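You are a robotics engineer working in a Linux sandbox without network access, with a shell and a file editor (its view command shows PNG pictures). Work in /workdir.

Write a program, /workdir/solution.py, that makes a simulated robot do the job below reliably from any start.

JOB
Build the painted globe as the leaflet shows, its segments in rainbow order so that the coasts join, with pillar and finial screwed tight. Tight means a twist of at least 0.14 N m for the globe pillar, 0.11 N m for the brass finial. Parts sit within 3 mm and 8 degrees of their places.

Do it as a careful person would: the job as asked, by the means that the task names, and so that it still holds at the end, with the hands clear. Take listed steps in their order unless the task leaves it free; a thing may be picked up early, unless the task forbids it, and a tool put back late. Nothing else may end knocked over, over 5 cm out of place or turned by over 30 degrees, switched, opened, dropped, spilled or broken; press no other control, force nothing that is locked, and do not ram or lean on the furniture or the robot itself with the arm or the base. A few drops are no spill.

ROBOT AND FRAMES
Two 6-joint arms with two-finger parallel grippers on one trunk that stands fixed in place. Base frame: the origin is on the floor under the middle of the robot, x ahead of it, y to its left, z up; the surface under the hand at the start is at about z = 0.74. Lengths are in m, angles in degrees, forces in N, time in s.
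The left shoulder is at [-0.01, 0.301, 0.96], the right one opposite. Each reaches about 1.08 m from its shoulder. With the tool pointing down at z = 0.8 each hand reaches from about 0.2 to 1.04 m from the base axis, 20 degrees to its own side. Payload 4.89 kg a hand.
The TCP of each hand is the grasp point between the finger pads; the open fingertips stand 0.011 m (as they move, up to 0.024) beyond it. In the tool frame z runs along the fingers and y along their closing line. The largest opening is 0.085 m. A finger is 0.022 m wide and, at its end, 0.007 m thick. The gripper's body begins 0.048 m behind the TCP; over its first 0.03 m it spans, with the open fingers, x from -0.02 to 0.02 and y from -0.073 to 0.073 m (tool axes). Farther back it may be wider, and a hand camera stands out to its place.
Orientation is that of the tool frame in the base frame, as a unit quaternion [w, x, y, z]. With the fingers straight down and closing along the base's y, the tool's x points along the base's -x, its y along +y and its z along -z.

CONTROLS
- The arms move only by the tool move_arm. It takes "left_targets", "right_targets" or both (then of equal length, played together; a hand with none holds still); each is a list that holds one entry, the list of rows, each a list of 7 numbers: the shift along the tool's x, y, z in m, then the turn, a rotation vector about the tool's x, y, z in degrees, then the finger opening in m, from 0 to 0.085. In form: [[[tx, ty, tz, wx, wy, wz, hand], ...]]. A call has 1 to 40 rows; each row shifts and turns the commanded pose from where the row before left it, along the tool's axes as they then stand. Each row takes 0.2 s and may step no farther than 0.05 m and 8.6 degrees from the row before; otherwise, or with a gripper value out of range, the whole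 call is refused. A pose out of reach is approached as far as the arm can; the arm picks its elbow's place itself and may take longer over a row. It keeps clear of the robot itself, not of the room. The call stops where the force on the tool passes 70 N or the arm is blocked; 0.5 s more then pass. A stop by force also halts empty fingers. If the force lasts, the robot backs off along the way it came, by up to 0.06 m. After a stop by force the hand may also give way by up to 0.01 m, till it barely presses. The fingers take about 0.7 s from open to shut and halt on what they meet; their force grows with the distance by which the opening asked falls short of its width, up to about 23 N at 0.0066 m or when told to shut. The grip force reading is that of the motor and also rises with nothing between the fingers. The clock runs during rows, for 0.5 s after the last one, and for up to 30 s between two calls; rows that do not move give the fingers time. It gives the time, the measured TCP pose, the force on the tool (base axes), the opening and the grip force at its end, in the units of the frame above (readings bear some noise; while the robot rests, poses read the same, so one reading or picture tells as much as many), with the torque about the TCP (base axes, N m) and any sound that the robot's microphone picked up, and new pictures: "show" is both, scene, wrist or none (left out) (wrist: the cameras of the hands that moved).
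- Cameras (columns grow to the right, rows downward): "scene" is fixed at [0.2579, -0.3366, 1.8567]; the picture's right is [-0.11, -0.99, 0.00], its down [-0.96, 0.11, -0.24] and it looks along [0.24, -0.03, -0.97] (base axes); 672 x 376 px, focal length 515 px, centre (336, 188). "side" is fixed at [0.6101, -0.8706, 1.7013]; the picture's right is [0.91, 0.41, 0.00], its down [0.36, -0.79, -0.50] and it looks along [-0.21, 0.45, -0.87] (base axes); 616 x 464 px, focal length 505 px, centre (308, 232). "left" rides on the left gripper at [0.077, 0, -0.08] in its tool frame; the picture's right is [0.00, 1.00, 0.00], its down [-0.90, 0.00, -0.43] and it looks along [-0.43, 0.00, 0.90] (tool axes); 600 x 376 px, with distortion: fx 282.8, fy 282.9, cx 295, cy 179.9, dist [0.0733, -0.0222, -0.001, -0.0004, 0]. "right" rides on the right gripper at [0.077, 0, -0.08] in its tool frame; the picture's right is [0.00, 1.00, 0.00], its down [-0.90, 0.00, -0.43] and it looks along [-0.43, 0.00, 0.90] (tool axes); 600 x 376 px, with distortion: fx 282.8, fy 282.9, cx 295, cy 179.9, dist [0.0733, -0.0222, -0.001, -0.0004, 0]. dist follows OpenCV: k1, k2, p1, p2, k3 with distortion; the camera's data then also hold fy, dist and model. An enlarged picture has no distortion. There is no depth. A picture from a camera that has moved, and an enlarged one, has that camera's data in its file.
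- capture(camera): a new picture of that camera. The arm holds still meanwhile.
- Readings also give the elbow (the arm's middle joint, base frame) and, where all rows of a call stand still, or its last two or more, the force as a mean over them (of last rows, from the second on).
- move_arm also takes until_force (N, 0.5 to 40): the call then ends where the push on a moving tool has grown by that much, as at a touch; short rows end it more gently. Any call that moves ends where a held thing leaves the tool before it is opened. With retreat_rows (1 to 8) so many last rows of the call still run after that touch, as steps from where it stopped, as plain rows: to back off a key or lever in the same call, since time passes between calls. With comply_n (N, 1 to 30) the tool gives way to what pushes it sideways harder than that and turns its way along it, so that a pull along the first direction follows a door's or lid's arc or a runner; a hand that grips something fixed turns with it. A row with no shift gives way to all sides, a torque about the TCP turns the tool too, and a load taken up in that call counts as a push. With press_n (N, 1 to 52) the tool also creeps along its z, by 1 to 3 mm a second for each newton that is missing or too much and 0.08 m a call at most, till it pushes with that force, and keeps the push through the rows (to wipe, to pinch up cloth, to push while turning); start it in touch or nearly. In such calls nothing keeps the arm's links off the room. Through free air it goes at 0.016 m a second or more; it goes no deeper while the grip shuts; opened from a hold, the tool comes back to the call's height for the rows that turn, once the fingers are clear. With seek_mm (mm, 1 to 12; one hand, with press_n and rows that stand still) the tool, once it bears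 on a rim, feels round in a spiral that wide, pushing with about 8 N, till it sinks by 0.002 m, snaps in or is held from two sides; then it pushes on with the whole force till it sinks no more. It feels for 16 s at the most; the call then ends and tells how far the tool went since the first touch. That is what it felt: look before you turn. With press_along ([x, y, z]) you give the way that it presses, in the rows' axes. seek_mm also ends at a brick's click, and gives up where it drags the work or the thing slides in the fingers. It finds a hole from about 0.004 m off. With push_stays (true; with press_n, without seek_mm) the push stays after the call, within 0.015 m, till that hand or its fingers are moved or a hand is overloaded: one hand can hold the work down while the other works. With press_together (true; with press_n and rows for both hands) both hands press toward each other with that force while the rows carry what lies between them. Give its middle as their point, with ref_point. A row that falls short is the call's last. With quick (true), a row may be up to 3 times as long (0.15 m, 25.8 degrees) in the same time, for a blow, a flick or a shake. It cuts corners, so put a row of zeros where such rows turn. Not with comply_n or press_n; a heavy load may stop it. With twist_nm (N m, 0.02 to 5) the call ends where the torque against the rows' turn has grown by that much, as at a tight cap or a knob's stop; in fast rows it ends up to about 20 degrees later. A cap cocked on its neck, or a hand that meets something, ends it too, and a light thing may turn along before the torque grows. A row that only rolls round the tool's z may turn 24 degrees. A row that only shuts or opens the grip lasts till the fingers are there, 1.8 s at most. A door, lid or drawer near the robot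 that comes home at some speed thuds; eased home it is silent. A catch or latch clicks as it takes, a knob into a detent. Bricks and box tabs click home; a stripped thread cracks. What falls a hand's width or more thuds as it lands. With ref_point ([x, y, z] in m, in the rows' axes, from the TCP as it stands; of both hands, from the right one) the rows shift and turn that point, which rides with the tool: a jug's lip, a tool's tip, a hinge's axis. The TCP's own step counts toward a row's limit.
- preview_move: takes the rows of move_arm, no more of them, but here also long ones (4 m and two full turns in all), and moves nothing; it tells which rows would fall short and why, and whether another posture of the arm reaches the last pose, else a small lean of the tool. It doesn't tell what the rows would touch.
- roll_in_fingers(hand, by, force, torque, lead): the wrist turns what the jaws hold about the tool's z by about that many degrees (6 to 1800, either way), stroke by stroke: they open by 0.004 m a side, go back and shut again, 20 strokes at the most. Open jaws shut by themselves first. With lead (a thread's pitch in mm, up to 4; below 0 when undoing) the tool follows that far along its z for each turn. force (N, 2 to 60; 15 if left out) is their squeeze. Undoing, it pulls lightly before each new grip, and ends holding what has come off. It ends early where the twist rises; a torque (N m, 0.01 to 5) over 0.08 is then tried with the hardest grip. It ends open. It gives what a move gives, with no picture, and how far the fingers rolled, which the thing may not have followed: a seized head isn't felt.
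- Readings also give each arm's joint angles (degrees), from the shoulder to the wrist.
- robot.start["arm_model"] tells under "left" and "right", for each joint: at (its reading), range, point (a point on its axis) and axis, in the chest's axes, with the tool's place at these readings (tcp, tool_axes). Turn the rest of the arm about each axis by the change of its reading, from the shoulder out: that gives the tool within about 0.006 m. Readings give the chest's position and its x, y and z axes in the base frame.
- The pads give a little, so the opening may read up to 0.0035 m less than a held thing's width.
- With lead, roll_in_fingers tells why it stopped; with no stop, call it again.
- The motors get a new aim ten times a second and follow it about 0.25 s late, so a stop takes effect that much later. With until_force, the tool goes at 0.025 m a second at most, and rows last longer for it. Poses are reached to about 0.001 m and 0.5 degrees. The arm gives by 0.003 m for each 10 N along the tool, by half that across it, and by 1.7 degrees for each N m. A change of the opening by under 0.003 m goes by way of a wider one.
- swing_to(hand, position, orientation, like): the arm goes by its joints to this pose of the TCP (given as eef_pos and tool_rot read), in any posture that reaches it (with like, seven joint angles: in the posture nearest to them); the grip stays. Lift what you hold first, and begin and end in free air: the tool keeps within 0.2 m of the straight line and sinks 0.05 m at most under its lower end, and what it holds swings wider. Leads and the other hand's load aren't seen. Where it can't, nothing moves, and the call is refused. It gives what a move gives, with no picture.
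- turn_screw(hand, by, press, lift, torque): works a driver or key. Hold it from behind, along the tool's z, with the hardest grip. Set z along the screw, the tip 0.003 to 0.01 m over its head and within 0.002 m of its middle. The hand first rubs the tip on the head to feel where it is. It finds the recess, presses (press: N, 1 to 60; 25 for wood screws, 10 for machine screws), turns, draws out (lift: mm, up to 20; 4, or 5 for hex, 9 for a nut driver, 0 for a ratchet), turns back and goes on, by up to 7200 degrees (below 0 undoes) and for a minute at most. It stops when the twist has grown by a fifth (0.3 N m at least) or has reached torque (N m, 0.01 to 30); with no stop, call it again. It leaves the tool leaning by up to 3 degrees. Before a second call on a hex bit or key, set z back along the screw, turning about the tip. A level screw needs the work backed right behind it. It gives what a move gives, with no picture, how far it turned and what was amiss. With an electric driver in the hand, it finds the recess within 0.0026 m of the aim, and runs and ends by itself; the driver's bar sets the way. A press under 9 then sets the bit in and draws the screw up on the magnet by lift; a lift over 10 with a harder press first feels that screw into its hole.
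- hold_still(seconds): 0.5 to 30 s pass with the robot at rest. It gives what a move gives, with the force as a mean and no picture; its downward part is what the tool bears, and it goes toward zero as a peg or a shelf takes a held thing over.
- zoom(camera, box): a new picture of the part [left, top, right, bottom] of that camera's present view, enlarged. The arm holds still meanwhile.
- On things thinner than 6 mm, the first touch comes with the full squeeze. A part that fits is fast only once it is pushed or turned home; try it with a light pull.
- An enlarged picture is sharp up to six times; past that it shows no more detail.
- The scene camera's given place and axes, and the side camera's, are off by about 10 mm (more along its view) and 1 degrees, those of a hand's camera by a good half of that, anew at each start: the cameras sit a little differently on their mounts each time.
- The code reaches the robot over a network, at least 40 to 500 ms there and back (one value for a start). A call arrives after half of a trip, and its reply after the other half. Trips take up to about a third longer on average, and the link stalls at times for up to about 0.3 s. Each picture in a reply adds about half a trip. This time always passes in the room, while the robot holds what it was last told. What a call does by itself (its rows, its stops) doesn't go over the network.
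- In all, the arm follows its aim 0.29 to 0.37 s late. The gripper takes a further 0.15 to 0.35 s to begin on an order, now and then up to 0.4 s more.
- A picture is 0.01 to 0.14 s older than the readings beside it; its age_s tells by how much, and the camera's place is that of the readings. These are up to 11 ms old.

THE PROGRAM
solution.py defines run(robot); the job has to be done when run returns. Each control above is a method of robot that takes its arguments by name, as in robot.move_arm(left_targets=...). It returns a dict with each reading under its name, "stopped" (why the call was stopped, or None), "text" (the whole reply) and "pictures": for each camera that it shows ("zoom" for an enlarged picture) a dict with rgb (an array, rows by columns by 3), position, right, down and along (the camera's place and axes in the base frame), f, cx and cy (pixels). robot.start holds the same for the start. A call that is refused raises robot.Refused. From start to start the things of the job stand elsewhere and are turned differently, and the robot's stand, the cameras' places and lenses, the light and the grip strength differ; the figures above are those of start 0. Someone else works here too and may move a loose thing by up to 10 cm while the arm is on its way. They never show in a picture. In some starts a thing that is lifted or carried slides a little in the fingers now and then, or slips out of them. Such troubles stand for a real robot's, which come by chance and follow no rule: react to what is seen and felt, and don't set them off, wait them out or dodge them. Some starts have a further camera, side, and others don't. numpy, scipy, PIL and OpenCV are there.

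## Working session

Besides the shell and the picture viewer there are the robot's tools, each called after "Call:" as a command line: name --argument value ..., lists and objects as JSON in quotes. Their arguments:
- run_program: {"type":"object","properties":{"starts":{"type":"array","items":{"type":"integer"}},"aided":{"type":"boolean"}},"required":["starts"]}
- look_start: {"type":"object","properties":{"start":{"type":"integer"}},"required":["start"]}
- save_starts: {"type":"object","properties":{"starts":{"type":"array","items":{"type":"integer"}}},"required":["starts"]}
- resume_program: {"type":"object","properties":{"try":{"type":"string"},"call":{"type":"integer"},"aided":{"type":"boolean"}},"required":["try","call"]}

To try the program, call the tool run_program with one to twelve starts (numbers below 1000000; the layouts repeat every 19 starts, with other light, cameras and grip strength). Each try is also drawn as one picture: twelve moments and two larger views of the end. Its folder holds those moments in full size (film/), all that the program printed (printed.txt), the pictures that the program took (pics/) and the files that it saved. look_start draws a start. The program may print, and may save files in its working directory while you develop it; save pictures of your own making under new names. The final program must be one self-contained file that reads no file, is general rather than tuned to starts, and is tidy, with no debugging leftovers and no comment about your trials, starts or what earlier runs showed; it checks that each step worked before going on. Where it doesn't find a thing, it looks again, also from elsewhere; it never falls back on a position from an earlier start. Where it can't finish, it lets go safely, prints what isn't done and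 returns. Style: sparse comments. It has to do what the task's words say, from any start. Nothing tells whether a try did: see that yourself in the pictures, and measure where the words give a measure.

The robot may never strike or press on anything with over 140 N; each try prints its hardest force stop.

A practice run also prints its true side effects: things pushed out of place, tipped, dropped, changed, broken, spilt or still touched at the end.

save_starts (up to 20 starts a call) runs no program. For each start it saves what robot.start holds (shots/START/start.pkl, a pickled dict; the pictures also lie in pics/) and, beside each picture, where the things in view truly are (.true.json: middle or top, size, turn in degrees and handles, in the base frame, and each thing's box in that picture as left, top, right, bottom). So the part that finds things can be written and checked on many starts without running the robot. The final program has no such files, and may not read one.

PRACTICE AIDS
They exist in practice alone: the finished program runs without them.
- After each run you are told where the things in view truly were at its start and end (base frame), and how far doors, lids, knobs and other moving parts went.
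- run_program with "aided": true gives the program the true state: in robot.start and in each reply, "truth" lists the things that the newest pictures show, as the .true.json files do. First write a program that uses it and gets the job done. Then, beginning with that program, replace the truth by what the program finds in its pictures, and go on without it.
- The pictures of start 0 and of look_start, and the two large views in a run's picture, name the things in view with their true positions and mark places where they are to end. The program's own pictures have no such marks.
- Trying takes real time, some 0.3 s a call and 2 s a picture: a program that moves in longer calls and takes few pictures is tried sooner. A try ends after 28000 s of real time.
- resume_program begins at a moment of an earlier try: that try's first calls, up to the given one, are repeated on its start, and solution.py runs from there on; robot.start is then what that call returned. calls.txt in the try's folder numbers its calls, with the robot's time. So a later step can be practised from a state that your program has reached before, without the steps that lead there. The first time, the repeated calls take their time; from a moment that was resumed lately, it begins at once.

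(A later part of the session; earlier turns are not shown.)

```bash
cd /workdir && sed -n 1,480p solution.py
```

```text
"""Builds the painted globe: pillar, south cap, eight segments, north cap, finial."""
import copy
import functools
import itertools

import cv2
import numpy as np
from scipy import ndimage
from scipy.optimize import least_squares
from scipy.spatial.transform import Rotation

MM = 0.001
UP = np.array([0.0, 0.0, 1.0])
RAINBOW = ("red", "orange", "yellow", "green", "teal", "blue", "purple", "pink")


class Trouble(Exception):
    """A step did not work out."""


# A fit or a plan that breaks down on an odd picture counts as a failed step too.
SETBACKS = (Trouble, ArithmeticError, LookupError, ValueError)


# ---------------------------------------------------------------- poses

def unit(v):
    return v / np.maximum(np.linalg.norm(v, axis=-1, keepdims=True), 1e-12)


def wrap(angle, period=360):
    return (angle + period / 2) % period - period / 2


def turn(vector):
    return Rotation.from_rotvec(np.array(vector, float), degrees=True).as_matrix()


def turn_of(matrix):
    return Rotation.from_matrix(matrix).as_rotvec(degrees=True)


def rot_x(angle):
    return turn([angle, 0, 0])


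def rot_y(angle):
    return turn([0, angle, 0])


def rot_z(angle):
    return turn([0, 0, angle])


def heading(v):
    return np.degrees(np.arctan2(v[1], v[0]))


def tool_down(yaw, pitch=0):
    return rot_z(yaw) @ rot_y(180 + pitch)


class Pose:
    def __init__(self, p=(0, 0, 0), R=np.eye(3)):
        self.p, self.R = np.array(p, float), np.array(R, float)

    def __matmul__(self, other):
        return Pose(self.p + self.R @ other.p, self.R @ other.R)

    def __call__(self, points):
        return np.asarray(points) @ self.R.T + self.p

    def local(self, points):
        return (points - self.p) @ self.R

    def inv(self):
        return Pose(-self.p @ self.R, self.R.T)

    def shifted(self, shift):
        return Pose(self.p + shift, self.R)

    def at_height(self, z):
        return Pose([*self.p[:2], z], self.R)

    def backed(self, distance):
        return self.shifted(-distance * self.R[:, 2])

    def turned(self, R, about):
        return Pose(about + R @ (self.p - about), R @ self.R)

    def toward(self, other, share):
        return Pose(self.p + share * (other.p - self.p), self.R @ turn(share * turn_of(self.R.T @ other.R)))

    @property
    def yaw(self):
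        return heading(self.R[:, 0])

    @property
    def tilt(self):
        return np.degrees(np.arccos(np.clip(self.R[2, 2], -1, 1)))


# ---------------------------------------------------------------- shapes
# Each part has its origin in its bottom plane, on the axis of the cylinder by which it is held.

def along(corners, step):
    """Evenly spread points on a polyline, and the line's direction at each."""
    corners = np.array(corners, float)
    legs = np.diff(corners, axis=0)
    ends = np.r_[0, np.cumsum(np.linalg.norm(legs, axis=1))]
    count = max(1, round(ends[-1] / step))
    at = (np.arange(count) + 0.5) * ends[-1] / count
    leg = np.searchsorted(ends, at) - 1
    return corners[leg] + unit(legs[leg]) * (at - ends[leg])[:, None], unit(legs[leg])


def arc(radius, z, start=0, end=360):
    a = np.radians(np.linspace(start, end, 91))
    return np.c_[radius * np.cos(a), radius * np.sin(a), np.full(len(a), z)]


def stacked(pairs):
    return tuple(np.concatenate(column) for column in zip(*pairs))


def box_distance(points, half):
    q = np.abs(points) - half
    return np.linalg.norm(np.maximum(q, 0), axis=-1) + np.minimum(q.max(axis=-1), 0)


class Turned:
    """A body of revolution. Profile rows are (radius, height, paint up to the next row), in mm.

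    The handle is (radius, bottom, top); from above, the fingers go down it by the depth at most."""
    period = 0
    CELL, BORDER = 0.25 * MM, 6 * MM

    def __init__(self, profile, rims, handle=(0, 0, 0), depth=40, step=2 * MM):
        self.profile = np.array([row[:2] for row in profile]) * MM
        self.radius, self.height = self.profile.max(axis=0)
        self.middle = UP * self.height / 2
        self.bound = np.hypot(self.radius, self.height / 2)
        self.handle, self.level = np.array(handle) * MM, max(handle[1], handle[2] - depth) * MM
        self.creases = stacked(along(arc(r * MM, z * MM), step) for r, z in rims)
        self.meridian = along(self.profile, step / 2)
        self.skin = self._skin([row[2] for row in profile[:-1]])
        self.hull = np.vstack([self.creases[0][::3], self.skin[0][::3]])
        self.field = self._field()

    def _skin(self, paints):
        rings = 2 * np.pi * (self.profile[1:, 0] + self.profile[:-1, 0]) / 2
        areas = rings * np.linalg.norm(np.diff(self.profile, axis=0), axis=1)
        share = (np.arange(300) + 0.5) / 300 * areas.sum()
        band = np.searchsorted(np.cumsum(areas), share)
        t = 1 - (np.cumsum(areas)[band] - share) / areas[band]
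        a, b = self.profile[band], self.profile[band + 1]
        (r, z), (dr, dz) = (a + t[:, None] * (b - a)).T, unit(b - a).T
        c, s = np.cos(2.39996 * np.arange(300)), np.sin(2.39996 * np.arange(300))
        return np.c_[r * c, r * s, z], np.c_[dz * c, dz * s, -dr], np.array(paints, dtype="U8")[band]

    def _field(self):
        r, z = np.meshgrid(np.arange(0, self.radius + self.BORDER, self.CELL),
                           np.arange(-self.BORDER, self.height + self.BORDER, self.CELL), indexing="ij")
        nearest, inside = np.full(r.shape, np.inf), np.zeros(r.shape, bool)
        for (r0, z0), (dr, dz) in zip(self.profile, np.diff(self.profile, axis=0)):
            t = np.clip(((r - r0) * dr + (z - z0) * dz) / (dr * dr + dz * dz), 0, 1)
            nearest = np.minimum(nearest, np.hypot(r - r0 - t * dr, z - z0 - t * dz))
            if dz:
                inside ^= ((z0 > z) != (z0 + dz > z)) & (r < r0 + (z - z0) * dr / dz)
        return np.where(inside, -nearest, nearest)

    def distance(self, points):
        at = np.stack([np.hypot(points[..., 0], points[..., 1]), points[..., 2] + self.BORDER], -1) / self.CELL
        within = np.clip(at, 0, np.array(self.field.shape) - 1)
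        cell = np.rint(within).astype(int)
        return self.field[cell[..., 0], cell[..., 1]] + np.linalg.norm(at - within, axis=-1) * self.CELL

    def outline(self, eye):
        """Points of the edges seen from the eye, each with the direction across its edge."""
        points, tangents = self.creases
        found = [(points, unit(np.cross(tangents, points - eye)))]
        (r, z), (dr, dz) = self.meridian[0].T, self.meridian[1].T
        cosine = (r * dz + dr * (eye[2] - z)) / (dz * np.hypot(eye[0], eye[1]) + 1e-12)
        ok = (np.abs(cosine) < 1) & (dz > 0)
        for side in (-1, 1):
            a = np.arctan2(eye[1], eye[0]) + side * np.arccos(cosine[ok])
            found.append((np.c_[r[ok] * np.cos(a), r[ok] * np.sin(a), z[ok]],
                          np.c_[dz[ok] * np.cos(a), dz[ok] * np.sin(a), -dr[ok]]))
        return stacked(found)


def dome(centre, radii, side, paint):
    return [(r, centre + side * np.sqrt(70 ** 2 - r * r), paint) for r in np.linspace(*radii, 9)[:-1]]


class SouthCap(Turned):
    period = 45
    KEY_MIDDLE, KEY_HALF = np.array([31, 0, 26.5]) * MM, np.array([8, 2.5, 4.5]) * MM

    def __init__(self):
        super().__init__([(0, 0, "grey"), *dome(67, (20.3, 36), -1, "grey"), *dome(67, (36, 53.6), -1, "sea"),
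                          (53.6, 22, "wood"), (9, 22, "wood"), (9, 106, "wood"), (0, 106)],
                         [(53.6, 22), (9, 106), (4.3, 106)], handle=(9, 50, 106), depth=15)
        (x, _, z), (dx, dy, dz) = self.KEY_MIDDLE, self.KEY_HALF
        lines = [along([(x + i * dx, j * dy, h) for i, j in ((1, 1), (1, -1), (-1, -1), (-1, 1), (1, 1))], 2 * MM)
                 for h in (z - dz, z + dz - 1.5 * MM)]
        self.creases = stacked([self.creases] + [(p @ rot_z(45 * k), t @ rot_z(45 * k))
                                                 for k in range(8) for p, t in lines])

    def distance(self, points):
        r = np.hypot(points[..., 0], points[..., 1])
        a = wrap(np.arctan2(points[..., 1], points[..., 0]), np.pi / 4)
        folded = np.stack([r * np.cos(a), r * np.sin(a), points[..., 2]], -1)
        return np.minimum(super().distance(points), box_distance(folded - self.KEY_MIDDLE, self.KEY_HALF))


class Segment:
    """An eighth of a spherical belt, with a knob on top; x points away from the globe's axis."""
    period = 360
    SPHERE, EQUATOR, TOP, INNER, KNOB_OUT, GAP = np.array([69.35, 45.1, 85, 9.1, 29.2, 0.13]) * MM
    KNOB = 5.4

    def __init__(self):
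        r = self.KNOB
        self.knob = Turned([(0, 84, "own"), (r, 84, "own"), (r, 99, "own"), (r - 1, 100, "own"), (0, 100)],
                           [(r, 85), (r - 0.5, 99.5)], step=1.5 * MM)
        self.handle, self.level, self.height = np.array([r, 85, 100]) * MM, self.TOP, 100 * MM
        self.middle, self.bound = np.array([10.4, 0, 50]) * MM, 60 * MM
        self.axis = np.array([-self.KNOB_OUT, 0, 0])
        self.centre = self.axis + UP * self.EQUATOR
        self.flank = rot_z(112.5)[:, 0]
        heights = np.linspace(0, self.TOP, 30)
        lines = [[self._outer(z, s) for s in np.linspace(-1, 1, 15)] for z in (0, self.TOP)]
        lines += [[self._outer(z, -1), self._inner(z, -1), self._inner(z, 1), self._outer(z, 1)]
                  for z in (1.5 * MM, self.TOP)]
        lines += [[edge(z, side) for z in heights] for side in (-1, 1) for edge in (self._inner, self._outer)]
        self.creases = stacked(along(line, 2 * MM) for line in lines)
        self.skin = self._skin()
        self.hull = np.vstack([self.creases[0][::3], self.skin[0][::3], self.knob.creases[0][::4]])

    def _inner(self, z, side):
        return self.axis + [self.INNER, side * (-self.GAP - self.flank[0] * self.INNER) / self.flank[1], z]

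    def _outer(self, z, side):
        r = np.sqrt(self.SPHERE ** 2 - (z - self.EQUATOR) ** 2)
        a = side * (np.pi / 8 - self.GAP / r)
        return self.axis + [r * np.cos(a), r * np.sin(a), z]

    def _skin(self):
        rows = []
        for z in np.linspace(3 * MM, self.TOP - 3 * MM, 9):
            for s in np.linspace(-0.88, 0.88, 6):
                rows.append((self._outer(z, s), unit(self._outer(z, s) - self.centre), "map"))
            for side, t in itertools.product((-1, 1), np.linspace(0.04, 0.95, 6)):
                rows.append(((1 - t) * self._inner(z, side) + t * self._outer(z, side),
                             self.flank * [1, side, 1], "wood"))
        for count, t in enumerate(np.linspace(0.08, 0.93, 6), 1):
            for s in np.linspace(-1, 1, 2 * count + 1)[1::2]:
                for z, normal, paint in ((0, -UP, "wood"), (self.TOP, UP, "own")):
                    rows.append(((1 - t) * self._inner(z, s) + t * self._outer(z, s), normal, paint))
        for k in range(12):
            rows.append((UP * (91 + k / 2) * MM, rot_z(150 * k)[:, 0], "own"))
        return tuple(np.array(column) for column in zip(*rows))

    def distance(self, points):
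        q = points - self.axis
        x, y, z = q[..., 0], np.abs(q[..., 1]), q[..., 2]
        outward = np.maximum(np.linalg.norm(points - self.centre, axis=-1) - self.SPHERE, self.INNER - x)
        flank = self.flank[0] * x + self.flank[1] * y + self.GAP
        body = np.maximum(np.maximum(outward, flank), np.maximum(-z, z - self.TOP))
        return np.minimum(body, self.knob.distance(points))

    def outline(self, eye):
        points, tangents = self.creases
        sight = eye - self.centre
        share = min(self.SPHERE / np.linalg.norm(sight), 1)
        u = unit(np.cross(sight, [0.1, 0.2, 1]))
        a = np.linspace(0, 2 * np.pi, 220, endpoint=False)[:, None]
        normals = share * unit(sight) + np.sqrt(1 - share ** 2) * (np.cos(a) * u + np.sin(a) * np.cross(unit(sight), u))
        limb = self.centre + self.SPHERE * normals
        on_body = self.distance(limb) < 0.01 * MM
        return stacked([(points, unit(np.cross(tangents, points - eye))), (limb[on_body], normals[on_body]),
                        self.knob.outline(eye)])


class Group:
    """Parts that are joined, seen as one shape."""

    def __init__(self, members):
        self.members, self.middle = members, np.zeros(3)
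        self.hull = np.vstack([pose(shape.hull) for shape, pose in members])

    def outline(self, eye):
        return stacked((pose(points), across @ pose.R.T)
                       for shape, pose in self.members for points, across in [shape.outline(pose.local(eye))])


FOOT = Turned([(0, 0, "walnut"), (60, 0, "walnut"), (60, 10, "walnut"), (48, 15, "walnut"), (30, 22, "walnut"),
               (3.8, 22, "grey"), (3.8, 33, "grey"), (3, 34, "grey"), (0, 34)],
              [(60, 0), (60, 10), (30, 22), (3, 34)])
PILLAR = Turned([(0, 0, "walnut"), (21, 0, "walnut"), (21, 6, "walnut"), (14, 13, "walnut"), (14, 31, "walnut"),
                 (18, 37, "walnut"), (18, 40, "walnut"), (4, 40, "grey"), (4, 190, "grey"), (3, 190, "grey"),
                 (3, 199.3, "grey"), (2.3, 200, "grey"), (0, 200)],
                [(21, 0), (21, 6), (18, 40), (2.3, 200)], handle=(4, 45, 190))
SOUTH = SouthCap()
SEGMENT = Segment()
NORTH = Turned([(0, 0, "wood"), *dome(-40, (57.4, 36), 1, "sea"), *dome(-40, (36, 12), 1, "grey"),
                (12, 29, "walnut"), (12, 43, "walnut"), (0, 43)],
               [(57.4, 0), (36, 20), (12, 29), (12, 43), (4.3, 43)], handle=(12, 29, 43))
FINIAL = Turned([(r, z, "brass") for r, z in ((0, 0), (9, 0), (9, 2), (12, 4), (12, 14), (6, 18), (4, 21), (5, 24),
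                                              (0, 28))],
                [(9, 0), (12, 4), (12, 14), (5, 24)], handle=(12, 1.5, 13), step=1.2 * MM)
SHAPES = dict(foot=FOOT, pillar=PILLAR, south=SOUTH, north=NORTH, finial=FINIAL, **dict.fromkeys(RAINBOW, SEGMENT))
# Where each part sits in the finished globe, in the leaflet's order.
SEATS = dict(foot=Pose(), pillar=Pose(UP * 22 * MM), south=Pose(UP * 62 * MM),
             **{name: Pose(UP * 84 * MM, rot_z(45 * k)) @ Pose(-SEGMENT.axis) for k, name in enumerate(RAINBOW)},
             north=Pose(UP * 169 * MM), finial=Pose(UP * 212 * MM))


# ---------------------------------------------------------------- the hand

CAMERA = Pose([0.077, 0, -0.08], rot_y(-25.47) @ rot_z(90))
PICTURE, LENS_CENTRE, FOCAL = np.array([600, 376]), np.array([295, 180]), 287
WIDE = 0.085


def finger_reach(opening):
    return -0.035 + np.sqrt(0.059 ** 2 - (opening / 2 - 0.0057) ** 2)


def finger_blocks(opening):
    """The links of both fingers, each as its eight corners in the tool frame."""
    y, t = opening / 2 / MM, finger_reach(opening) / MM
    links = [(11, (y, y + 7.5, t), (y, y + 7.5, t - 38)),
             (7.5, (y + 7, y + 13.5, t - 6.5), (y + 7, y + 13.5, t - 38)),
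             (15, (y + 2, y + 15, t - 38), (y + 2, y + 15, t - 56)),
             (15, (y + 15, y + 31, t - 43), (y + 15, y + 33, t - 57)),
             (19, (0.8 * y + 3, 0.8 * y + 16, t - 60), (7, 20, -82)),
             (16, (y + 19, y + 33, t - 52), (50 + y / 6, 63 + y / 6, t - 94))]
    return [np.array([[[(x, side * across, end[2]) for x in (-half, half)] for across in end[:2]] for end in ends]) * MM
            for half, *ends in links for side in (-1, 1)]


@functools.cache
def hand_shell(opening):
    """Balls that cover the hand with a margin: centres in the tool frame, and radii."""
    balls = []
    for index, block in enumerate(finger_blocks(opening)):
        counts = [int(np.linalg.norm(np.diff(block, axis=axis), axis=-1).max() / (8 * MM)) + 2 for axis in range(3)]
        points = ndimage.zoom(block, (*np.divide(counts, 2), 1), order=1, mode="nearest").reshape(-1, 3)
        balls += [(*point / MM, 0.8 if index < 4 else 3) for point in points]
    balls += [(0, y, -70, 26) for y in (-25, 0, 25)] + [(0, 0, z, 50) for z in range(-110, -280, -20)]
    balls += [(-40, 0, -95, 29), (-40, 0, -112, 29), (82, 0, -100, 36), (52, 0, -125, 20)]
    return np.array(balls)[:, :3] * MM, np.array(balls)[:, 3] * MM


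# ---------------------------------------------------------------- pictures

# Hue and saturation, each with its spread, in light that makes the table grey.
PAINTS = dict(red=(3, 5, 0.6, 0.1), orange=(26, 3, 0.73, 0.1), yellow=(47.5, 2.5, 0.66, 0.12),
              green=(106, 14, 0.45, 0.11), teal=(176, 7, 0.57, 0.13), blue=(223, 6, 0.55, 0.12),
              purple=(266, 11, 0.46, 0.11), pink=(338, 9, 0.35, 0.08), sea=(202.5, 6, 0.43, 0.11),
              wood=(35, 3.5, 0.33, 0.085), walnut=(18, 5, 0.35, 0.1), brass=(39, 2.7, 0.7, 0.12),
              grey=(0, 1e6, 0.02, 0.055))


def paint_tables():
    hue, saturation = np.meshgrid(np.arange(361), np.linspace(0, 1, 51), indexing="ij")
    odds = {name: np.exp(-0.5 * ((wrap(hue - h) / dh) ** 2 + ((saturation - s) / ds) ** 2))
            for name, (h, dh, s, ds) in PAINTS.items()}
    return {name: (255 * table / (sum(odds.values()) + 0.001)).astype(np.uint8) for name, table in odds.items()}


class View:
    """An undistorted picture of a hand camera."""
    TABLES = paint_tables()

    def __init__(self, picture, mount, light, opening, seat=CAMERA):
        axes = Rotation.from_matrix(np.c_[picture["right"], picture["down"], picture["along"]]).as_matrix()
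        self.nominal = Pose(picture["position"], axes)
        self.tool = self.nominal @ seat.inv()
        self.rgb = np.ascontiguousarray(picture["rgb"])
        self.tone = np.sqrt(cv2.GaussianBlur(self.rgb.astype(np.float32), (0, 0), 0.8) + 8)
        self.f, self.centre = picture["f"], np.array([picture["cx"], picture["cy"]]) - 0.5
        self.opening = opening
        self.adjust(mount, light)

    def adjust(self, mount, light):
        self.pose = self.nominal @ mount
        balanced = (np.maximum(self.tone ** 2 - 8, 0) / light).astype(np.float32)
        hue, saturation, value = cv2.split(cv2.cvtColor(balanced, cv2.COLOR_RGB2HSV))
        # Overexposure clips red first: yellow then looks greenish, and wood pale yellow.
        glare = (self.rgb[..., 0] > 200) & (hue > 35) & (hue < 85) & (saturation > 0.09)
        pale = glare & (saturation < 0.42)
        hue[glare] = np.minimum(hue[glare], 48)
        hue[pale], saturation[pale] = PAINTS["wood"][::2]
        self.shades = np.rint(hue).astype(np.int16), np.rint(50 * saturation).astype(np.int16)
        self.lit, self.paints = value > np.where(saturation < 0.2, 0.48, 0.2) * np.percentile(value, 70), {}
        free = np.zeros(self.rgb.shape[:2], np.uint8)
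        free[1:-1, 1:-1] = 1
        for block in finger_blocks(self.opening):
            corners = block.reshape(-1, 3)
            corners = corners + 1.5 * MM * np.sign(corners - corners.mean(axis=0))
            cv2.fillConvexPoly(free, cv2.convexHull(self.project(self.tool(corners)).astype(np.int32)), 0)
        self.free = free.astype(bool)

    def paint(self, *names):
        """How likely each pixel has one of these paints, from 0 to 255."""
        if names not in self.paints:
            self.paints[names] = sum(self.TABLES[name] for name in names)[self.shades] * (self.lit & self.free)
        return self.paints[names]

    def project(self, points):
        q = self.pose.local(points)
        return self.centre + self.f * q[..., :2] / np.maximum(q[..., 2:], 0.005)

    def cells(self, points):
        """Row and column of each point; what lies outside falls on the picture's border."""
        at = np.clip(self.project(points) + 0.5, 0, np.array(self.free.shape[::-1]) - 1).astype(np.int32)
        return at[..., 1], at[..., 0]

    def sample(self, points):
        at = self.project(points).astype(np.float32)
        return cv2.remap(self.tone, at[..., 0], at[..., 1], cv2.INTER_LINEAR, borderMode=cv2.BORDER_REPLICATE)


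def calibrate(views):
    """How the camera is off its stated pose, and the points that the views have in common."""
    sift, matcher = cv2.SIFT_create(1500, contrastThreshold=0.015), cv2.BFMatcher()
    features = []
    for view in views:
        mask = cv2.erode(view.free.astype(np.uint8), np.ones((15, 15), np.uint8))
        keys, marks = sift.detectAndCompute(cv2.cvtColor(view.rgb, cv2.COLOR_RGB2GRAY), mask)
        at = (np.array([key.pt for key in keys]).reshape(-1, 2) - 0.25 - view.centre) / view.f
        features.append((np.c_[at, np.ones(len(at))], marks))
    pairs = np.array([(i, j, *features[i][0][best.queryIdx], *features[j][0][best.trainIdx])
                      for i, j in itertools.combinations(range(len(views)), 2)
                      if min(len(features[i][0]), len(features[j][0])) > 5
                      for best, second in matcher.knnMatch(features[i][1], features[j][1], k=2)
                      if best.distance < 0.7 * second.distance]).reshape(-1, 8)
    axes, places = np.array([v.nominal.R for v in views]), np.array([v.nominal.p for v in views])
    focal = np.array([v.f for v in views])

    def meet(x, rows):
        i, j = rows[:, :2].astype(int).T
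        R, p = axes @ turn(x[3:]), places + axes @ x[:3] * MM
        a, b = np.einsum("nij,nj->ni", R[i], rows[:, 2:5]), np.einsum("nij,nj->ni", R[j], rows[:, 5:])
        normal, base = np.cross(a, b), p[j] - p[i]
        size = (normal ** 2).sum(1) + 1e-12
        s, t = (np.cross(base, b) * normal).sum(1) / size, (np.cross(base, a) * normal).sum(1) / size
        miss = (base * normal).sum(1) / np.sqrt(size) / (np.hypot(s / focal[i], t / focal[j]) + 1e-9)
        return miss, (np.minimum(s, t) > 0.1) & (np.maximum(s, t) < 1) & (size > 0.02), p[i] + a * s[:, None]

    x = np.zeros(6)
    for limit in (20, 8, 3, 1, 0.7):
        miss, sound, points = meet(x, pairs)
        good = sound & (np.abs(miss) < limit)
        if good.sum() < 60:
            raise Trouble("the hand camera could not be calibrated")
        x = least_squares(lambda y: meet(y, pairs[good])[0], x, loss="cauchy", f_scale=limit / 3).x
    return Pose(x[:3] * MM, turn(x[3:])), points[good]


def light_colour(views, ground):
    colours = np.vstack([view.rgb[view.cells(ground)][view.free[view.cells(ground)]] for view in views]) + 1.0
    return np.median(colours / colours[:, 1:2], axis=0)


# ---------------------------------------------------------------- fitting a shape's edges to pictures

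def unhidden(points, eye, bodies):
    sight, span = unit(eye - points), np.linalg.norm(eye - points, axis=1)
    clear = np.ones(len(points), bool)
    for shape, pose in bodies:
        to_middle = pose(shape.middle) - points
        nearest = (to_middle * sight).sum(1)
        rows = np.flatnonzero(clear & (nearest > -shape.bound)
                              & ((to_middle ** 2).sum(1) - nearest ** 2 < shape.bound ** 2))
        start, way = pose.local(points[rows]), sight[rows] @ pose.R
        t = np.maximum(nearest[rows] - shape.bound, 1.5 * MM)
```

```bash
cd /workdir && sed -n 480,960p solution.py
```

```text
        t = np.maximum(nearest[rows] - shape.bound, 1.5 * MM)
        for _ in range(16 if len(rows) else 0):
            gap = shape.distance(start + way * t[:, None])
            clear[rows[(gap < -0.2 * MM) & (t < span[rows])]] = False
            t = t + np.maximum(gap, 0.8 * MM) + 0.7 * MM
    return clear


def find_edges(view, shape, pose, others, reach):
    """For each visible point of the outline, the picture's edges within reach across it."""
    eye = view.pose.p
    local, across = shape.outline(pose.local(eye))
    keep = view.free[view.cells(pose(local))]
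    own = [(member, pose @ seat) for member, seat in shape.members] if isinstance(shape, Group) else [(shape, pose)]
    keep[keep] = unhidden(pose(local[keep]), eye, [*own, *others])
    if keep.sum() < 5:
        return None
    local, points, across = local[keep], pose(local[keep]), across[keep] @ pose.R.T
    pixel = np.linalg.norm(points - eye, axis=1) / view.f
    count = int(np.clip(reach / np.median(pixel), 3, 45)) + 2
    steps = np.arange(-count, count + 1)
    line = points[:, None] + (across * pixel[:, None])[:, None] * steps[:, None]
    sideways = (np.cross(across, unit(points - eye)) * pixel[:, None])[:, None]
    tone = sum(view.sample(line + k * sideways) for k in (-1.5, 0, 1.5)) / 3
    change = tone[:, 2:] - tone[:, :-2]
    grey = change.mean(axis=2)
    slope = np.sqrt(grey ** 2 + 3 * ((change - grey[..., None]) ** 2).sum(axis=2))
    before, here, after = slope[:, :-2], slope[:, 1:-1], slope[:, 2:]
    peak = np.where((here > before) & (here >= after) & (here > 0.12) & view.free[view.cells(line[:, 2:-2])], here, 0)
    best = np.argsort(-peak, axis=1)[:, :4]
    fine = steps[2:-2] + np.clip((after - before) / (2 * (2 * here - before - after) + 1e-9), -0.5, 0.5)
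    strength = np.take_along_axis(peak, best, 1)
    level = (points * across).sum(1)[:, None] + np.take_along_axis(fine, best, 1) * pixel[:, None]
    return local, across, level, strength / (strength + 0.35), pixel


def fit_edges(shape, guess, views, slack, frame=None, others=(), reach=6 * MM):
    """Moves the guess until its outline lies on the pictures' edges; gives the pose and the share that does.

    slack says how far it may be off along and about the frame's axes, in mm and degrees."""
    frame = frame or Pose(guess(shape.middle))
    slack = np.array(slack, float) * np.repeat([MM, np.pi / 180], 3)
    x, pose, support = np.zeros(6), guess, 0.0
    for width in np.geomspace(reach / 2, 0.25 * MM, 2 + int(np.log2(reach / MM + 1) + 0.5)):
        found = [edges for view in views if (edges := find_edges(view, shape, pose, others, 2.5 * width))]
        if not found:
            return guess, 0.0
        local, across, level, strength, pixel = stacked(found)
        blur = np.maximum(width, 0.8 * pixel)[:, None]
        for _ in range(8):
            points = pose(local)
            miss = level - (points * across).sum(1)[:, None]
            weight = strength * np.exp(-0.5 * (miss / blur) ** 2)
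            support = np.mean((weight / (strength + 0.05)).max(axis=1) > 0.3)
            weight = weight / (weight.sum(axis=1, keepdims=True) + 0.25) / (3 * blur) ** 2
            normal = across @ frame.R
            J = np.c_[normal, np.cross(frame.local(points) - x[:3] * slack[:3], normal)] * slack
            x += np.linalg.solve(J.T * weight.sum(1) @ J + np.eye(6), J.T @ (weight * miss).sum(1) - x)
            pose = frame @ Pose((x * slack)[:3], turn(np.degrees((x * slack)[3:]))) @ frame.inv() @ guess
    return pose, support


# ---------------------------------------------------------------- what stands on the table

def plane_grid(low, high, step, z):
    x, y = np.meshgrid(np.arange(low[0], high[0], step), np.arange(low[1], high[1], step), indexing="ij")
    return np.stack([x, y, np.full(x.shape, z)], -1)


class Leaflet:
    """A sheet that leans back on a stand; x runs from the middle of its bottom edge to the back."""
    WIDTH, RIBS, HEIGHT, DEPTH, SLOPE = 0.42, 0.26, 0.265, 0.195, np.tan(np.radians(30))

    def __init__(self):
        top, side = np.array([self.SLOPE, 0, 1]) * self.HEIGHT, np.array([0, self.WIDTH / 2, 0])
        self.creases = along([top - side, -side, side, top + side], 8 * MM)
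        self.middle, self.bound = top / 2, 0.0

    def outline(self, eye):
        points, tangents = self.creases
        return points, unit(np.cross(tangents, points - eye))

    def distance(self, points):
        """The stand counts as solid between its ribs; beyond them, there are just the sheet and a thin base."""
        x, y, z = np.moveaxis(points, -1, 0)
        front = 0.87 * (z * self.SLOPE - x)
        solid = np.maximum.reduce([front, x + 0.15 * z - self.DEPTH, z - self.HEIGHT])
        hollow = np.maximum(solid, np.minimum(-front - 8 * MM, z + 3 * MM))
        section, beside = np.array([solid, hollow]), np.array([np.abs(y) - self.RIBS / 2, np.abs(y) - self.WIDTH / 2])
        return np.where((section > 0) & (beside > 0), np.hypot(section, beside), np.maximum(section, beside)).min(axis=0)

    def hides(self, eye, points):
        normal = np.array([1, 0, -self.SLOPE])
        share = eye @ normal / ((eye - points) @ normal + 1e-12)
        hit = eye + share[..., None] * (points - eye)
        return (share > 0) & (share < 1.02) & (np.abs(hit[..., 1]) < self.WIDTH / 2) & (hit[..., 2] < self.HEIGHT)

    def find(self, views, points, table):
        """Leaflets show as sloping planes among the points, and are then placed by their edges."""
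        points = points[(points[:, 2] > table + 0.015) & (points[:, 2] < table + self.HEIGHT)] - UP * table
        random, found = np.random.default_rng(0), []
        while len(points) > 10:
            best = np.zeros(len(points), bool)
            for seed, yaw in zip(random.choice(points, 3000), random.uniform(-60, 60, 3000)):
                x, y, z = ((points - seed) @ rot_z(yaw)).T
                on = (np.abs(x - z * self.SLOPE) < 3 * MM) & (np.abs(y - random.uniform(-0.2, 0.2)) < self.WIDTH / 2)
                if on.sum() > best.sum() and np.mean(points[on, 2] > 0.11) > 0.2:
                    best, R = on, rot_z(yaw)
            if best.sum() < 10:
                break
            x, y, z = (points[best] @ R).T
            low, high = np.percentile(y, [5, 95])
            guesses = [Pose(R @ [np.median(x - z * self.SLOPE), middle, table], R)
                       for middle in np.arange(high - self.WIDTH / 2, low + self.WIDTH / 2 + 0.02, 0.02)]
            pose, support = max((fit_edges(self, guess, views, [4, 20, 0, 0, 1, 2], reach=0.014) for guess in guesses),
                                key=lambda fit: fit[1])
            sure = [pose] if support > 0.5 else [guesses[0], guesses[-1]] if best.sum() > 40 else []
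            points = points[~best & (self.distance(pose.local(points + UP * table)) > (0.02 if sure else -1))]
            found += sure
        return found


LEAFLET = Leaflet()


class Room:
    LOW, HIGH, CELL = np.array([0.22, -0.95]), np.array([1.0, 0.5]), 5 * MM

    def __init__(self, table, views, leaflets):
        self.table, self.leaflets = table, leaflets
        self.parts = {}
        self.ground = plane_grid(self.LOW, self.HIGH, self.CELL, table + 5 * MM)
        self.clutter = np.zeros(self.ground.shape[:2])
        grey = (self.vote(views, self.ground, "grey") > 0.6) | (self.distance(self.ground, table=False) < 5 * MM)
        gains = [np.cumsum(grey.mean(axis) - 0.35) for axis in (1, 0)]
        self.top, self.bare, self.strangers = np.zeros((3, *grey.shape), bool)
        self.top[tuple(slice(gain[:len(gain) // 2].argmin(), gain.argmax() + 1) for gain in gains)] = True

    def cells(self, points):
        cell = np.rint((points[..., :2] - self.LOW) / self.CELL).astype(int).clip(0, np.array(self.clutter.shape) - 1)
        return cell[..., 0], cell[..., 1]

    def over_table(self, pose):
        return self.top[self.cells(pose.p)]

    def bodies(self, *without):
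        return [(SHAPES[name], pose) for name, pose in self.parts.items() if name not in without]

    def in_sight(self, eye, points):
        hidden = [LEAFLET.hides(pose.local(eye), pose.local(points)) for pose in self.leaflets]
        return ~np.any([np.zeros(points.shape[:-1], bool), *hidden], axis=0)

    def vote(self, views, points, *paints):
        """The share of the views that show these paints at each point."""
        votes, count = 0.0, 0.5
        for view in views:
            cells = view.cells(points)
            seen = view.free[cells] & self.in_sight(view.pose.p, points)
            votes, count = votes + seen * view.paint(*paints)[cells] / 255, count + seen
        return votes / count

    def map_ground(self, views):
        """Marks where the table is bare, and guesses the height of the low things that aren't parts."""
        under = np.min([self.distance(self.ground + UP * z, table=False) for z in (0, 0.02, 0.04)], axis=0) < 7 * MM
        covered = ndimage.binary_opening((self.vote(views, self.ground, "grey") < 0.3) & ~under, np.ones((2, 2)))
        wood = covered & (self.vote(views, self.ground, "wood") > 0.4)
        handles = covered & ndimage.binary_opening(self.vote(views, self.ground, "walnut") > 0.7)
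        self.clutter = self.top * np.select([handles, ndimage.binary_erosion(wood, iterations=4), wood, covered],
                                            [0.11, 0.019, 0.01, 0.017])
        self.bare = ndimage.binary_erosion(self.top, iterations=10) & ~covered
        self.strangers = ndimage.binary_opening(covered & self.top & ~wood, np.ones((3, 3)))

    def distance(self, points, without=(), table=True, within=0.08):
        """From each point to the nearest thing, where that is less than within."""
        flat = points.reshape(-1, 3)
        nearest = flat[:, 2] - self.table if table else np.ones(len(flat))
        for pose in self.leaflets:
            nearest = np.minimum(nearest, LEAFLET.distance(pose.local(flat)) - 4 * MM)
        for shape, pose in self.bodies(*without):
            offset = flat - pose(shape.middle)
            near = np.flatnonzero(np.einsum("ij,ij->i", offset, offset) < (shape.bound + within) ** 2)
            if len(near):
                nearest[near] = np.minimum(nearest[near], shape.distance(pose.local(flat[near])))
        return np.minimum(nearest, within).reshape(points.shape[:-1])

    def above_clutter(self, points):
        return points[..., 2] - self.table - self.clutter[self.cells(points)]


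# ---------------------------------------------------------------- finding a part

def best_first(candidates):
    return sorted(candidates, key=lambda candidate: -candidate[1])


class Finder:
    """Tries a part in the ways it can rest, wherever its telling paint shows, and keeps what looks most like it."""
    # Each way to rest: tilt, roll, telling paint and where on the part that is (mm).
    RESTS = {FOOT: [(0, 0, "walnut", (0, 0, 20))],
             PILLAR: [(tilt, 0, "walnut", (0, 0, 25)) for tilt in (0, 95, 75)],
             SOUTH: [(0, 0, "wood", (0, 0, 30)), (35, 0, "wood", (0, 0, 80)), (118, 0, "sea", (-45, 0, 16))],
             NORTH: [(tilt, 0, "sea", (47, 0, 11)) for tilt in (0, 25)],
             FINIAL: [(tilt, 0, "brass", (0, 0, 12)) for tilt in (0, 90, 123)],
             SEGMENT: [(tilt, roll, "own", (0, 0, 92))
                       for tilt, roll in [(0, 0), *itertools.product((90, 62), (0, -112.5, 112.5, 180))]]}

    def __init__(self, name, room, views, level=0.0):
        self.name, self.shape, self.room, self.views = name, SHAPES[name], room, views
        self.rests, self.floor = self.RESTS[self.shape], room.table + level
        self.unexplained = [view.free.astype(np.uint8) for view in views]
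        for view, mask in zip(views, self.unexplained):
            for shape, pose in room.bodies(name, "pillar"):
                cv2.fillConvexPoly(mask, cv2.convexHull(view.project(pose(shape.hull)).astype(np.int32)), 0)
        self.random = np.random.default_rng(0)

    def paints_of(self, paint):
        return {"own": (self.name,), "map": (self.name, "sea")}.get(paint, (paint,))

    def likeness(self, R, p, every=1):
        """For many poses at once, how well the pictures show each face of the part in its paint."""
        chosen = (np.arange(len(self.shape.skin[0])) % every == 0) | (self.shape.skin[2] == "own")
        points, normals, paints = (column[chosen] for column in self.shape.skin)
        match, weight = np.zeros((2, len(p), len(points)))
        middles = p + R @ self.shape.middle
        for view, unexplained in zip(self.views, self.unexplained):
            at, size = view.project(middles), np.array(view.free.shape[::-1])
            rows = np.flatnonzero((np.abs(at / size - 0.5) < 0.55).all(1) & self.room.in_sight(view.pose.p, middles))
            sight = np.einsum("ni,nij->nj", unit(view.pose.p - middles[rows]), R[rows])
            cells = view.cells(points @ R[rows].transpose(0, 2, 1) + p[rows, None])
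            facing = np.maximum(sight @ normals.T - 0.1, 0) * unexplained[cells]
            weight[rows] += facing
            for paint in set(paints):
                on = np.flatnonzero(paints == paint)
                shown = view.paint(*self.paints_of(paint))[cells[0][:, on], cells[1][:, on]]
                match[rows[:, None], on] += facing[:, on] * shown / 255
        match, weight = (column * np.where(paints == "own", 1, every) for column in (match, weight))
        telling = paints == self.rests[0][2]
        return ((match.sum(1) / (weight.sum(1) + 12)) ** 0.7
                * (match[:, telling].sum(1) / (weight[:, telling].sum(1) + 2)) ** 0.3)

    def resting_height(self, R):
        return self.floor - (R[:, 2] @ self.shape.hull.T).min(axis=1)

    def rough_poses(self, tilt, roll, telling, mark, low, high):
        """Poses that put the telling paint where it shows, and the body where its other paints show."""
        room, shape, mark = self.room, self.shape, np.array(mark) * MM
        yaws = range(0, 360, 15) if shape.period == 360 or tilt or mark[0] else [0]
        R = np.array([rot_z(yaw) @ rot_y(tilt) @ rot_z(roll) for yaw in yaws])
        spots = plane_grid(low, high, 5 * MM, self.resting_height(R)[0] + R[0, 2] @ mark)
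        spots = spots[ndimage.binary_dilation(room.top, iterations=10)[room.cells(spots)]]
        votes = room.vote(self.views, spots, *self.paints_of(telling))
        votes *= room.distance(spots, [self.name], table=False) > 3 * MM
        best = np.argsort(-votes)[:min(1500, np.sum(votes > 0.03))]
        spots, votes = (np.repeat(column[best], len(R), axis=0) for column in (spots, votes))
        R = np.tile(R, (len(best), 1, 1))
        middles = spots + R @ (shape.middle - mark)
        paints = sorted({name for paint in set(shape.skin[2]) for name in self.paints_of(paint)})
        for share in (1, 1.7):
            votes = votes * room.vote(self.views, spots + share * (middles - spots), *paints) ** 3
        votes *= room.top[room.cells(middles)] & (room.distance(middles, [self.name], table=False) > 5 * MM)
        best = np.argsort(-votes)[:min(1500, np.sum(votes > 0))]
        R, middles, found = R[best], middles[best], []
        scores = self.likeness(R, middles - R @ shape.middle, 5)
        while len(found) < 4 and scores.max(initial=0) > 0.22:
            best = scores.argmax()
            found.append((Pose(middles[best] - R[best] @ shape.middle, R[best]), scores[best]))
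            scores[np.linalg.norm(middles - middles[best], axis=1) < max(shape.bound / 2, 0.025)] = 0
        return found

    def climb(self, pose):
        wobble = np.array([1, 1, 1] if pose.tilt > 1 else [0, 0, 1])
        for scale in np.geomspace(1, 0.25, 8):
            noise = self.random.normal(size=(60, 2, 3)) * scale
            R = turn(noise[:, 0] * 12 * wobble) @ pose.R
            p = pose(self.shape.middle) + noise[:, 1] * 5 * MM - R @ self.shape.middle
            p[:, 2] = np.clip(p[:, 2], self.resting_height(R) - MM, self.resting_height(R) + 19 * MM)
            best = np.argsort(-self.likeness(R, p, 2))[:6]
            pose = Pose(p[best].mean(axis=0), Rotation.from_matrix(R[best]).mean().as_matrix())
        return pose

    def fit(self, pose, reach=8 * MM):
        views = [view for view in self.views if self.room.in_sight(view.pose.p, pose(self.shape.middle))]
        lean = 8 if pose.tilt > 3 else 1.5
        slack = [6, 6, 6, lean, lean, 10 if self.shape.period else 0]
        return max((fit_edges(self.shape, pose @ Pose(R=rot_z(yaw)), views, slack, pose @ Pose(self.shape.middle),
                              self.room.bodies(self.name), reach)
                    for yaw in ((0, 15, -15) if self.shape is SOUTH else (0,))), key=lambda fit: fit[1])

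    def sharpen(self, pose):
        """The pose fitted to the edges, and how convincing it is, from 0 to 1."""
        pose, support = self.fit(pose)
        return pose, self.likeness(pose.R[None], pose.p[None])[0] * support * (1 if pose.tilt < 4 else 0.92)

    def headings(self, pose):
        """The part lying at that place and pointing every way."""
        R = np.array([rot_z(yaw) @ rot_y(tilt) for tilt, *_ in self.rests[1:] for yaw in range(0, 360, 30)])
        centre = self.shape.skin[0].mean(axis=0)
        return map(Pose, np.c_[(pose(centre) - R @ centre)[:, :2], self.resting_height(R)], R)

    def search(self, low=Room.LOW, high=Room.HIGH):
        rough = best_first(candidate for rest in self.rests for candidate in self.rough_poses(*rest, low, high))
        found = []
        for pose, score in rough[:12]:
            worthwhile = 0.8 * max([score for _, score in found], default=0.25)
            if score > worthwhile:
                found.append(self.sharpen(self.climb(pose)))
        pose, score = best_first(found)[0] if found else (None, 1)
        # The finial is too squat for its paint to tell which way it lies.
        if self.shape is FINIAL and score < 0.6 and len(self.views) <= 3:
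            found += map(self.sharpen, self.headings(pose))
        return best_first(found)


# ---------------------------------------------------------------- the arm

class Arm:
    """One arm. Rows are steps from the pose last asked for, so that pose is kept as the aim."""
    UPPER, FORE, SIDESTEP, WRIST, HAND = 0.425, 0.392, 0.134, 0.1, 0.242
    # Limits that keep the elbow and the wrist off the shelves behind the right arm.
    SHELF_SIDE, ELBOW_ROOM, LEAST_SWING = np.array([-0.6, -0.8, 0]), 0.107, -62
    # For each newton: how far a pressing tool creeps in a row, and how far the arm gives.
    CREEP, GIVE = 0.37 * MM, 0.3 * MM

    def __init__(self, robot, side):
        self.robot, self.side, self.reply = robot, side, robot.start
        self.base = np.array(robot.start["chest position"]) + robot.start["arm_model"][side]["point"][0]
        self.seat, self.mount, self.light, self.bias = CAMERA, Pose(), np.ones(3), np.zeros(3)
        self.aim, self.doubt, self.opening = self.pose, 0.0, WIDE

    def reading(self, name):
        return np.array(self.reply[f"{self.side}_{name}"], float)

    @property
    def pose(self):
        w, x, y, z = self.reading("tool_rot")
        return Pose(self.reading("eef_pos") + self.bias, Rotation.from_quat([x, y, z, w]).as_matrix())

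    @property
    def width(self):
        return float(self.reading("gripper_width"))

    @property
    def roll(self):
        return self.reading("joint angles")[-1]

    def picture(self, points=None, margin=0.0):
        """The hand camera's whole view, or the part of it that shows the points."""
        box = np.array([0, 0, *PICTURE])
        if points is not None:
            points = np.vstack([points + shift for shift in margin * np.vstack([np.eye(3), -np.eye(3)])])
            q = (self.pose @ self.seat @ self.mount).local(points)
            at = LENS_CENTRE + FOCAL * q[:, :2] / np.maximum(q[:, 2:], 0.02)
            low = np.clip(at.min(axis=0) - 6, 0, PICTURE - 60)
            box = np.r_[low, np.clip(at.max(axis=0) + 6, low + 60, PICTURE)]
        reply = self.robot.zoom(camera=self.side, box=[int(edge) for edge in box])
        return View(reply["pictures"]["zoom"], self.mount, self.light, self.width, self.seat)

    def align(self, views, poses):
        """Makes the pose readings agree with the camera's stated places, which differ in both tool and base axes."""
        effects = np.vstack([np.c_[pose.R, np.eye(3, 2)] for pose in poses])
        gaps = np.concatenate([view.tool.p - pose.p for view, pose in zip(views, poses)])
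        on_tool, on_base = np.r_[np.linalg.lstsq(effects, gaps, rcond=0.1)[0], 0].reshape(2, 3)
        self.seat, self.bias, self.aim = self.seat.shifted(on_tool), self.bias + on_base, self.aim.shifted(on_base)

    def posture(self, tool, margin=1.0):
        """The turns that set the tool's axes and the places of the joints; None if out of reach."""
        wrist = tool.p - self.HAND * tool.R[:, 2] - self.base
        if np.hypot(*wrist[:2]) < 0.213 + 7 * MM * margin:
            return None
        swing = heading(wrist) - np.degrees(np.arcsin(self.SIDESTEP / np.hypot(*wrist[:2])))
        plane = Pose(self.base, rot_z(swing))
        x, y, z = tool.R.T @ plane.R
        link = unit(np.array([-z[2], 0, z[0]]))
        bend = wrist @ plane.R - self.WRIST * link
        span = np.hypot(bend[0], bend[2])
        roll = np.degrees(np.arctan2(link @ y, -link @ x))
        if min(span - 0.128, 0.812 - span, bend[0] - 0.043) < 7 * MM * margin:
            return None
        rise = np.arctan2(bend[2], bend[0]) + np.arccos(
            (self.UPPER ** 2 + span ** 2 - self.FORE ** 2) / (2 * self.UPPER * span))
        elbow = self.UPPER * np.array([np.cos(rise), 0, np.sin(rise)])
        turns = np.array([swing, np.degrees(np.arctan2(-link[2], link[0])), np.degrees(np.arcsin(z[1])), roll])
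        if (min(swing - self.LEAST_SWING, 70 - abs(turns[2]), 175 - abs(roll)) < 1.5 * margin
                or self.ELBOW_ROOM - plane.R @ elbow @ self.SHELF_SIDE < 7 * MM * margin):
            return None
        return turns, plane([elbow, bend * [1, 0, 1], bend, bend + self.WRIST * link])

    def path(self, start, end, bow=0.0):
        """A way, straight or bowed to the side, on which the wrist turns within its range; None if out of reach."""
        a, b = self.posture(start, 0), self.posture(end, 0)
        if not (a and b):
            return None
        count = int(max(np.hypot(np.linalg.norm(end.p - start.p), 3 * bow) / 0.03, np.abs(b[0] - a[0]).max() / 7.5)) + 1
        way, aside = [], bow * unit(np.cross(UP, end.p - start.p))
        for share in np.arange(1, count + 1) / count:
            swing, pitch, lean, roll = a[0] + share * (b[0] - a[0])
            way.append(Pose(start.p + share * (end.p - start.p) + np.sin(np.pi * share) * aside,
                            rot_z(swing) @ rot_y(pitch) @ rot_x(lean) @ rot_y(180) @ rot_z(roll)))
        postures = [a] + [self.posture(tool, 0) for tool in way]
        return way if all(postures) and np.abs(np.diff([turns for turns, _ in postures], axis=0)).max() < 25 else None

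    def rows(self, way, step, twist):
        """The arm lags behind its rows, so it is given time at each corner."""
        rows, last = [], np.zeros(6)
        for start, end in zip([self.aim, *way], way):
            change = start.inv() @ end
            turned = turn_of(change.R)
            count = int(max(np.linalg.norm(change.p) / step, np.linalg.norm(turned) / twist) - 1e-6) + 1
            pace = np.r_[end.p - start.p, start.R @ turned * 3 * MM] / count
            if np.linalg.norm(last) > 2 * MM and unit(last) @ unit(pace) < 0.8:
                rows += [np.zeros(6)] * 3
            rows += [[*(change.p @ turn(turned * k / count) / count), *(turned / count)] for k in range(count)]
            last = pace
        return rows

    def targets(self, rows):
        return {f"{self.side}_targets": [[[*map(float, row), float(self.opening)] for row in rows]]}

    def can_follow(self, way):
        """Whether the robot itself finds the way in reach and clear of its own body."""
        rows = list(filter(any, self.rows(way[::-1][::len(way) // 38 + 1][::-1], 4, 180))) or [np.zeros(6)]
        try:
            return "short" not in self.robot.preview_move(**self.targets(rows))["text"]
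        except self.robot.Refused:
            return False

    def move(self, *way, step=0.04, twist=8, **options):
        """Goes through the poses; gives the reason if the robot stopped on the way."""
        rows = self.rows(way, step, twist)
        for first in range(0, len(rows), 40):
            self.reply = self.robot.move_arm(**self.targets(rows[first:first + 40]), **options)
            if self.reply["stopped"]:
                return self.come_to_rest(self.reply["stopped"])
        self.aim = way[-1]
        miss = self.aim.inv() @ self.pose
        if np.linalg.norm(miss.p) > 0.015 or np.linalg.norm(turn_of(miss.R)) > 4:
            return self.come_to_rest("the arm fell short")
        shift, turned = np.linalg.norm(np.reshape(rows, (-1, 2, 3)), axis=2).sum(axis=0)
        self.doubt += (shift / 0.15) ** 2 + 0.02
        if shift > MM and np.linalg.norm(self.reading("contact_force")) < 2.8:
            self.doubt /= self.doubt + 1
            self.aim = self.aim @ Pose(self.doubt * miss.p, turn(min(turned / 200, 0.15) * turn_of(miss.R)))
        return None

    def come_to_rest(self, reason):
        self.reply = self.robot.hold_still(seconds=0.5)
        self.aim, self.doubt = self.pose, 4.0
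        return reason

    def press(self, depth, force):
        """Creeps down by about the depth; says whether the tool bears on something with that force."""
        rows = [np.zeros(6)] * min(int(depth / (force * self.CREEP)) + 2, 40)
        before = self.pose
        self.reply = self.robot.move_arm(**self.targets(rows), press_n=force, press_along=(-UP @ self.aim.R).tolist())
        push = max(self.reading("contact_force")[2], 0)
        self.aim = self.aim.shifted(UP * (self.pose.p[2] - before.p[2] - self.GIVE * push))
        if self.reply["stopped"]:
            self.come_to_rest(self.reply["stopped"])
        return push > 0.65 * force

    def grip(self, opening):
        self.opening = opening
        self.move(self.aim)

    def twist_about(self, point):
        return (self.reading("wrist_torque") + np.cross(self.pose.p - point, self.reading("contact_force")))[2]


# ---------------------------------------------------------------- planning

class Grasp:
    """The tool's pose in a part's frame; the fingertips stand shift along its x beside the handle's axis."""

    def __init__(self, shape, azimuth, lean, shift, level, play):
        radius, low, high = shape.handle
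        self.opening, self.lean = round(2 * radius + play, 4), lean
        tip = Pose(rot_z(azimuth) @ [shift, 0, level + self.tip_height(lean)], tool_down(azimuth, lean))
        self.pose = tip.backed(finger_reach(2 * radius))
        x, _, z = tip.local(np.arange(low, high - MM, MM / 2)[:, None] * UP).T
        self.contact = np.sum((np.abs(x) < 9.5 * MM) & (z < -MM) & (z > -37 * MM)) * MM / 2
        self.hover = max(0.035, shape.height - level + 0.01)
```

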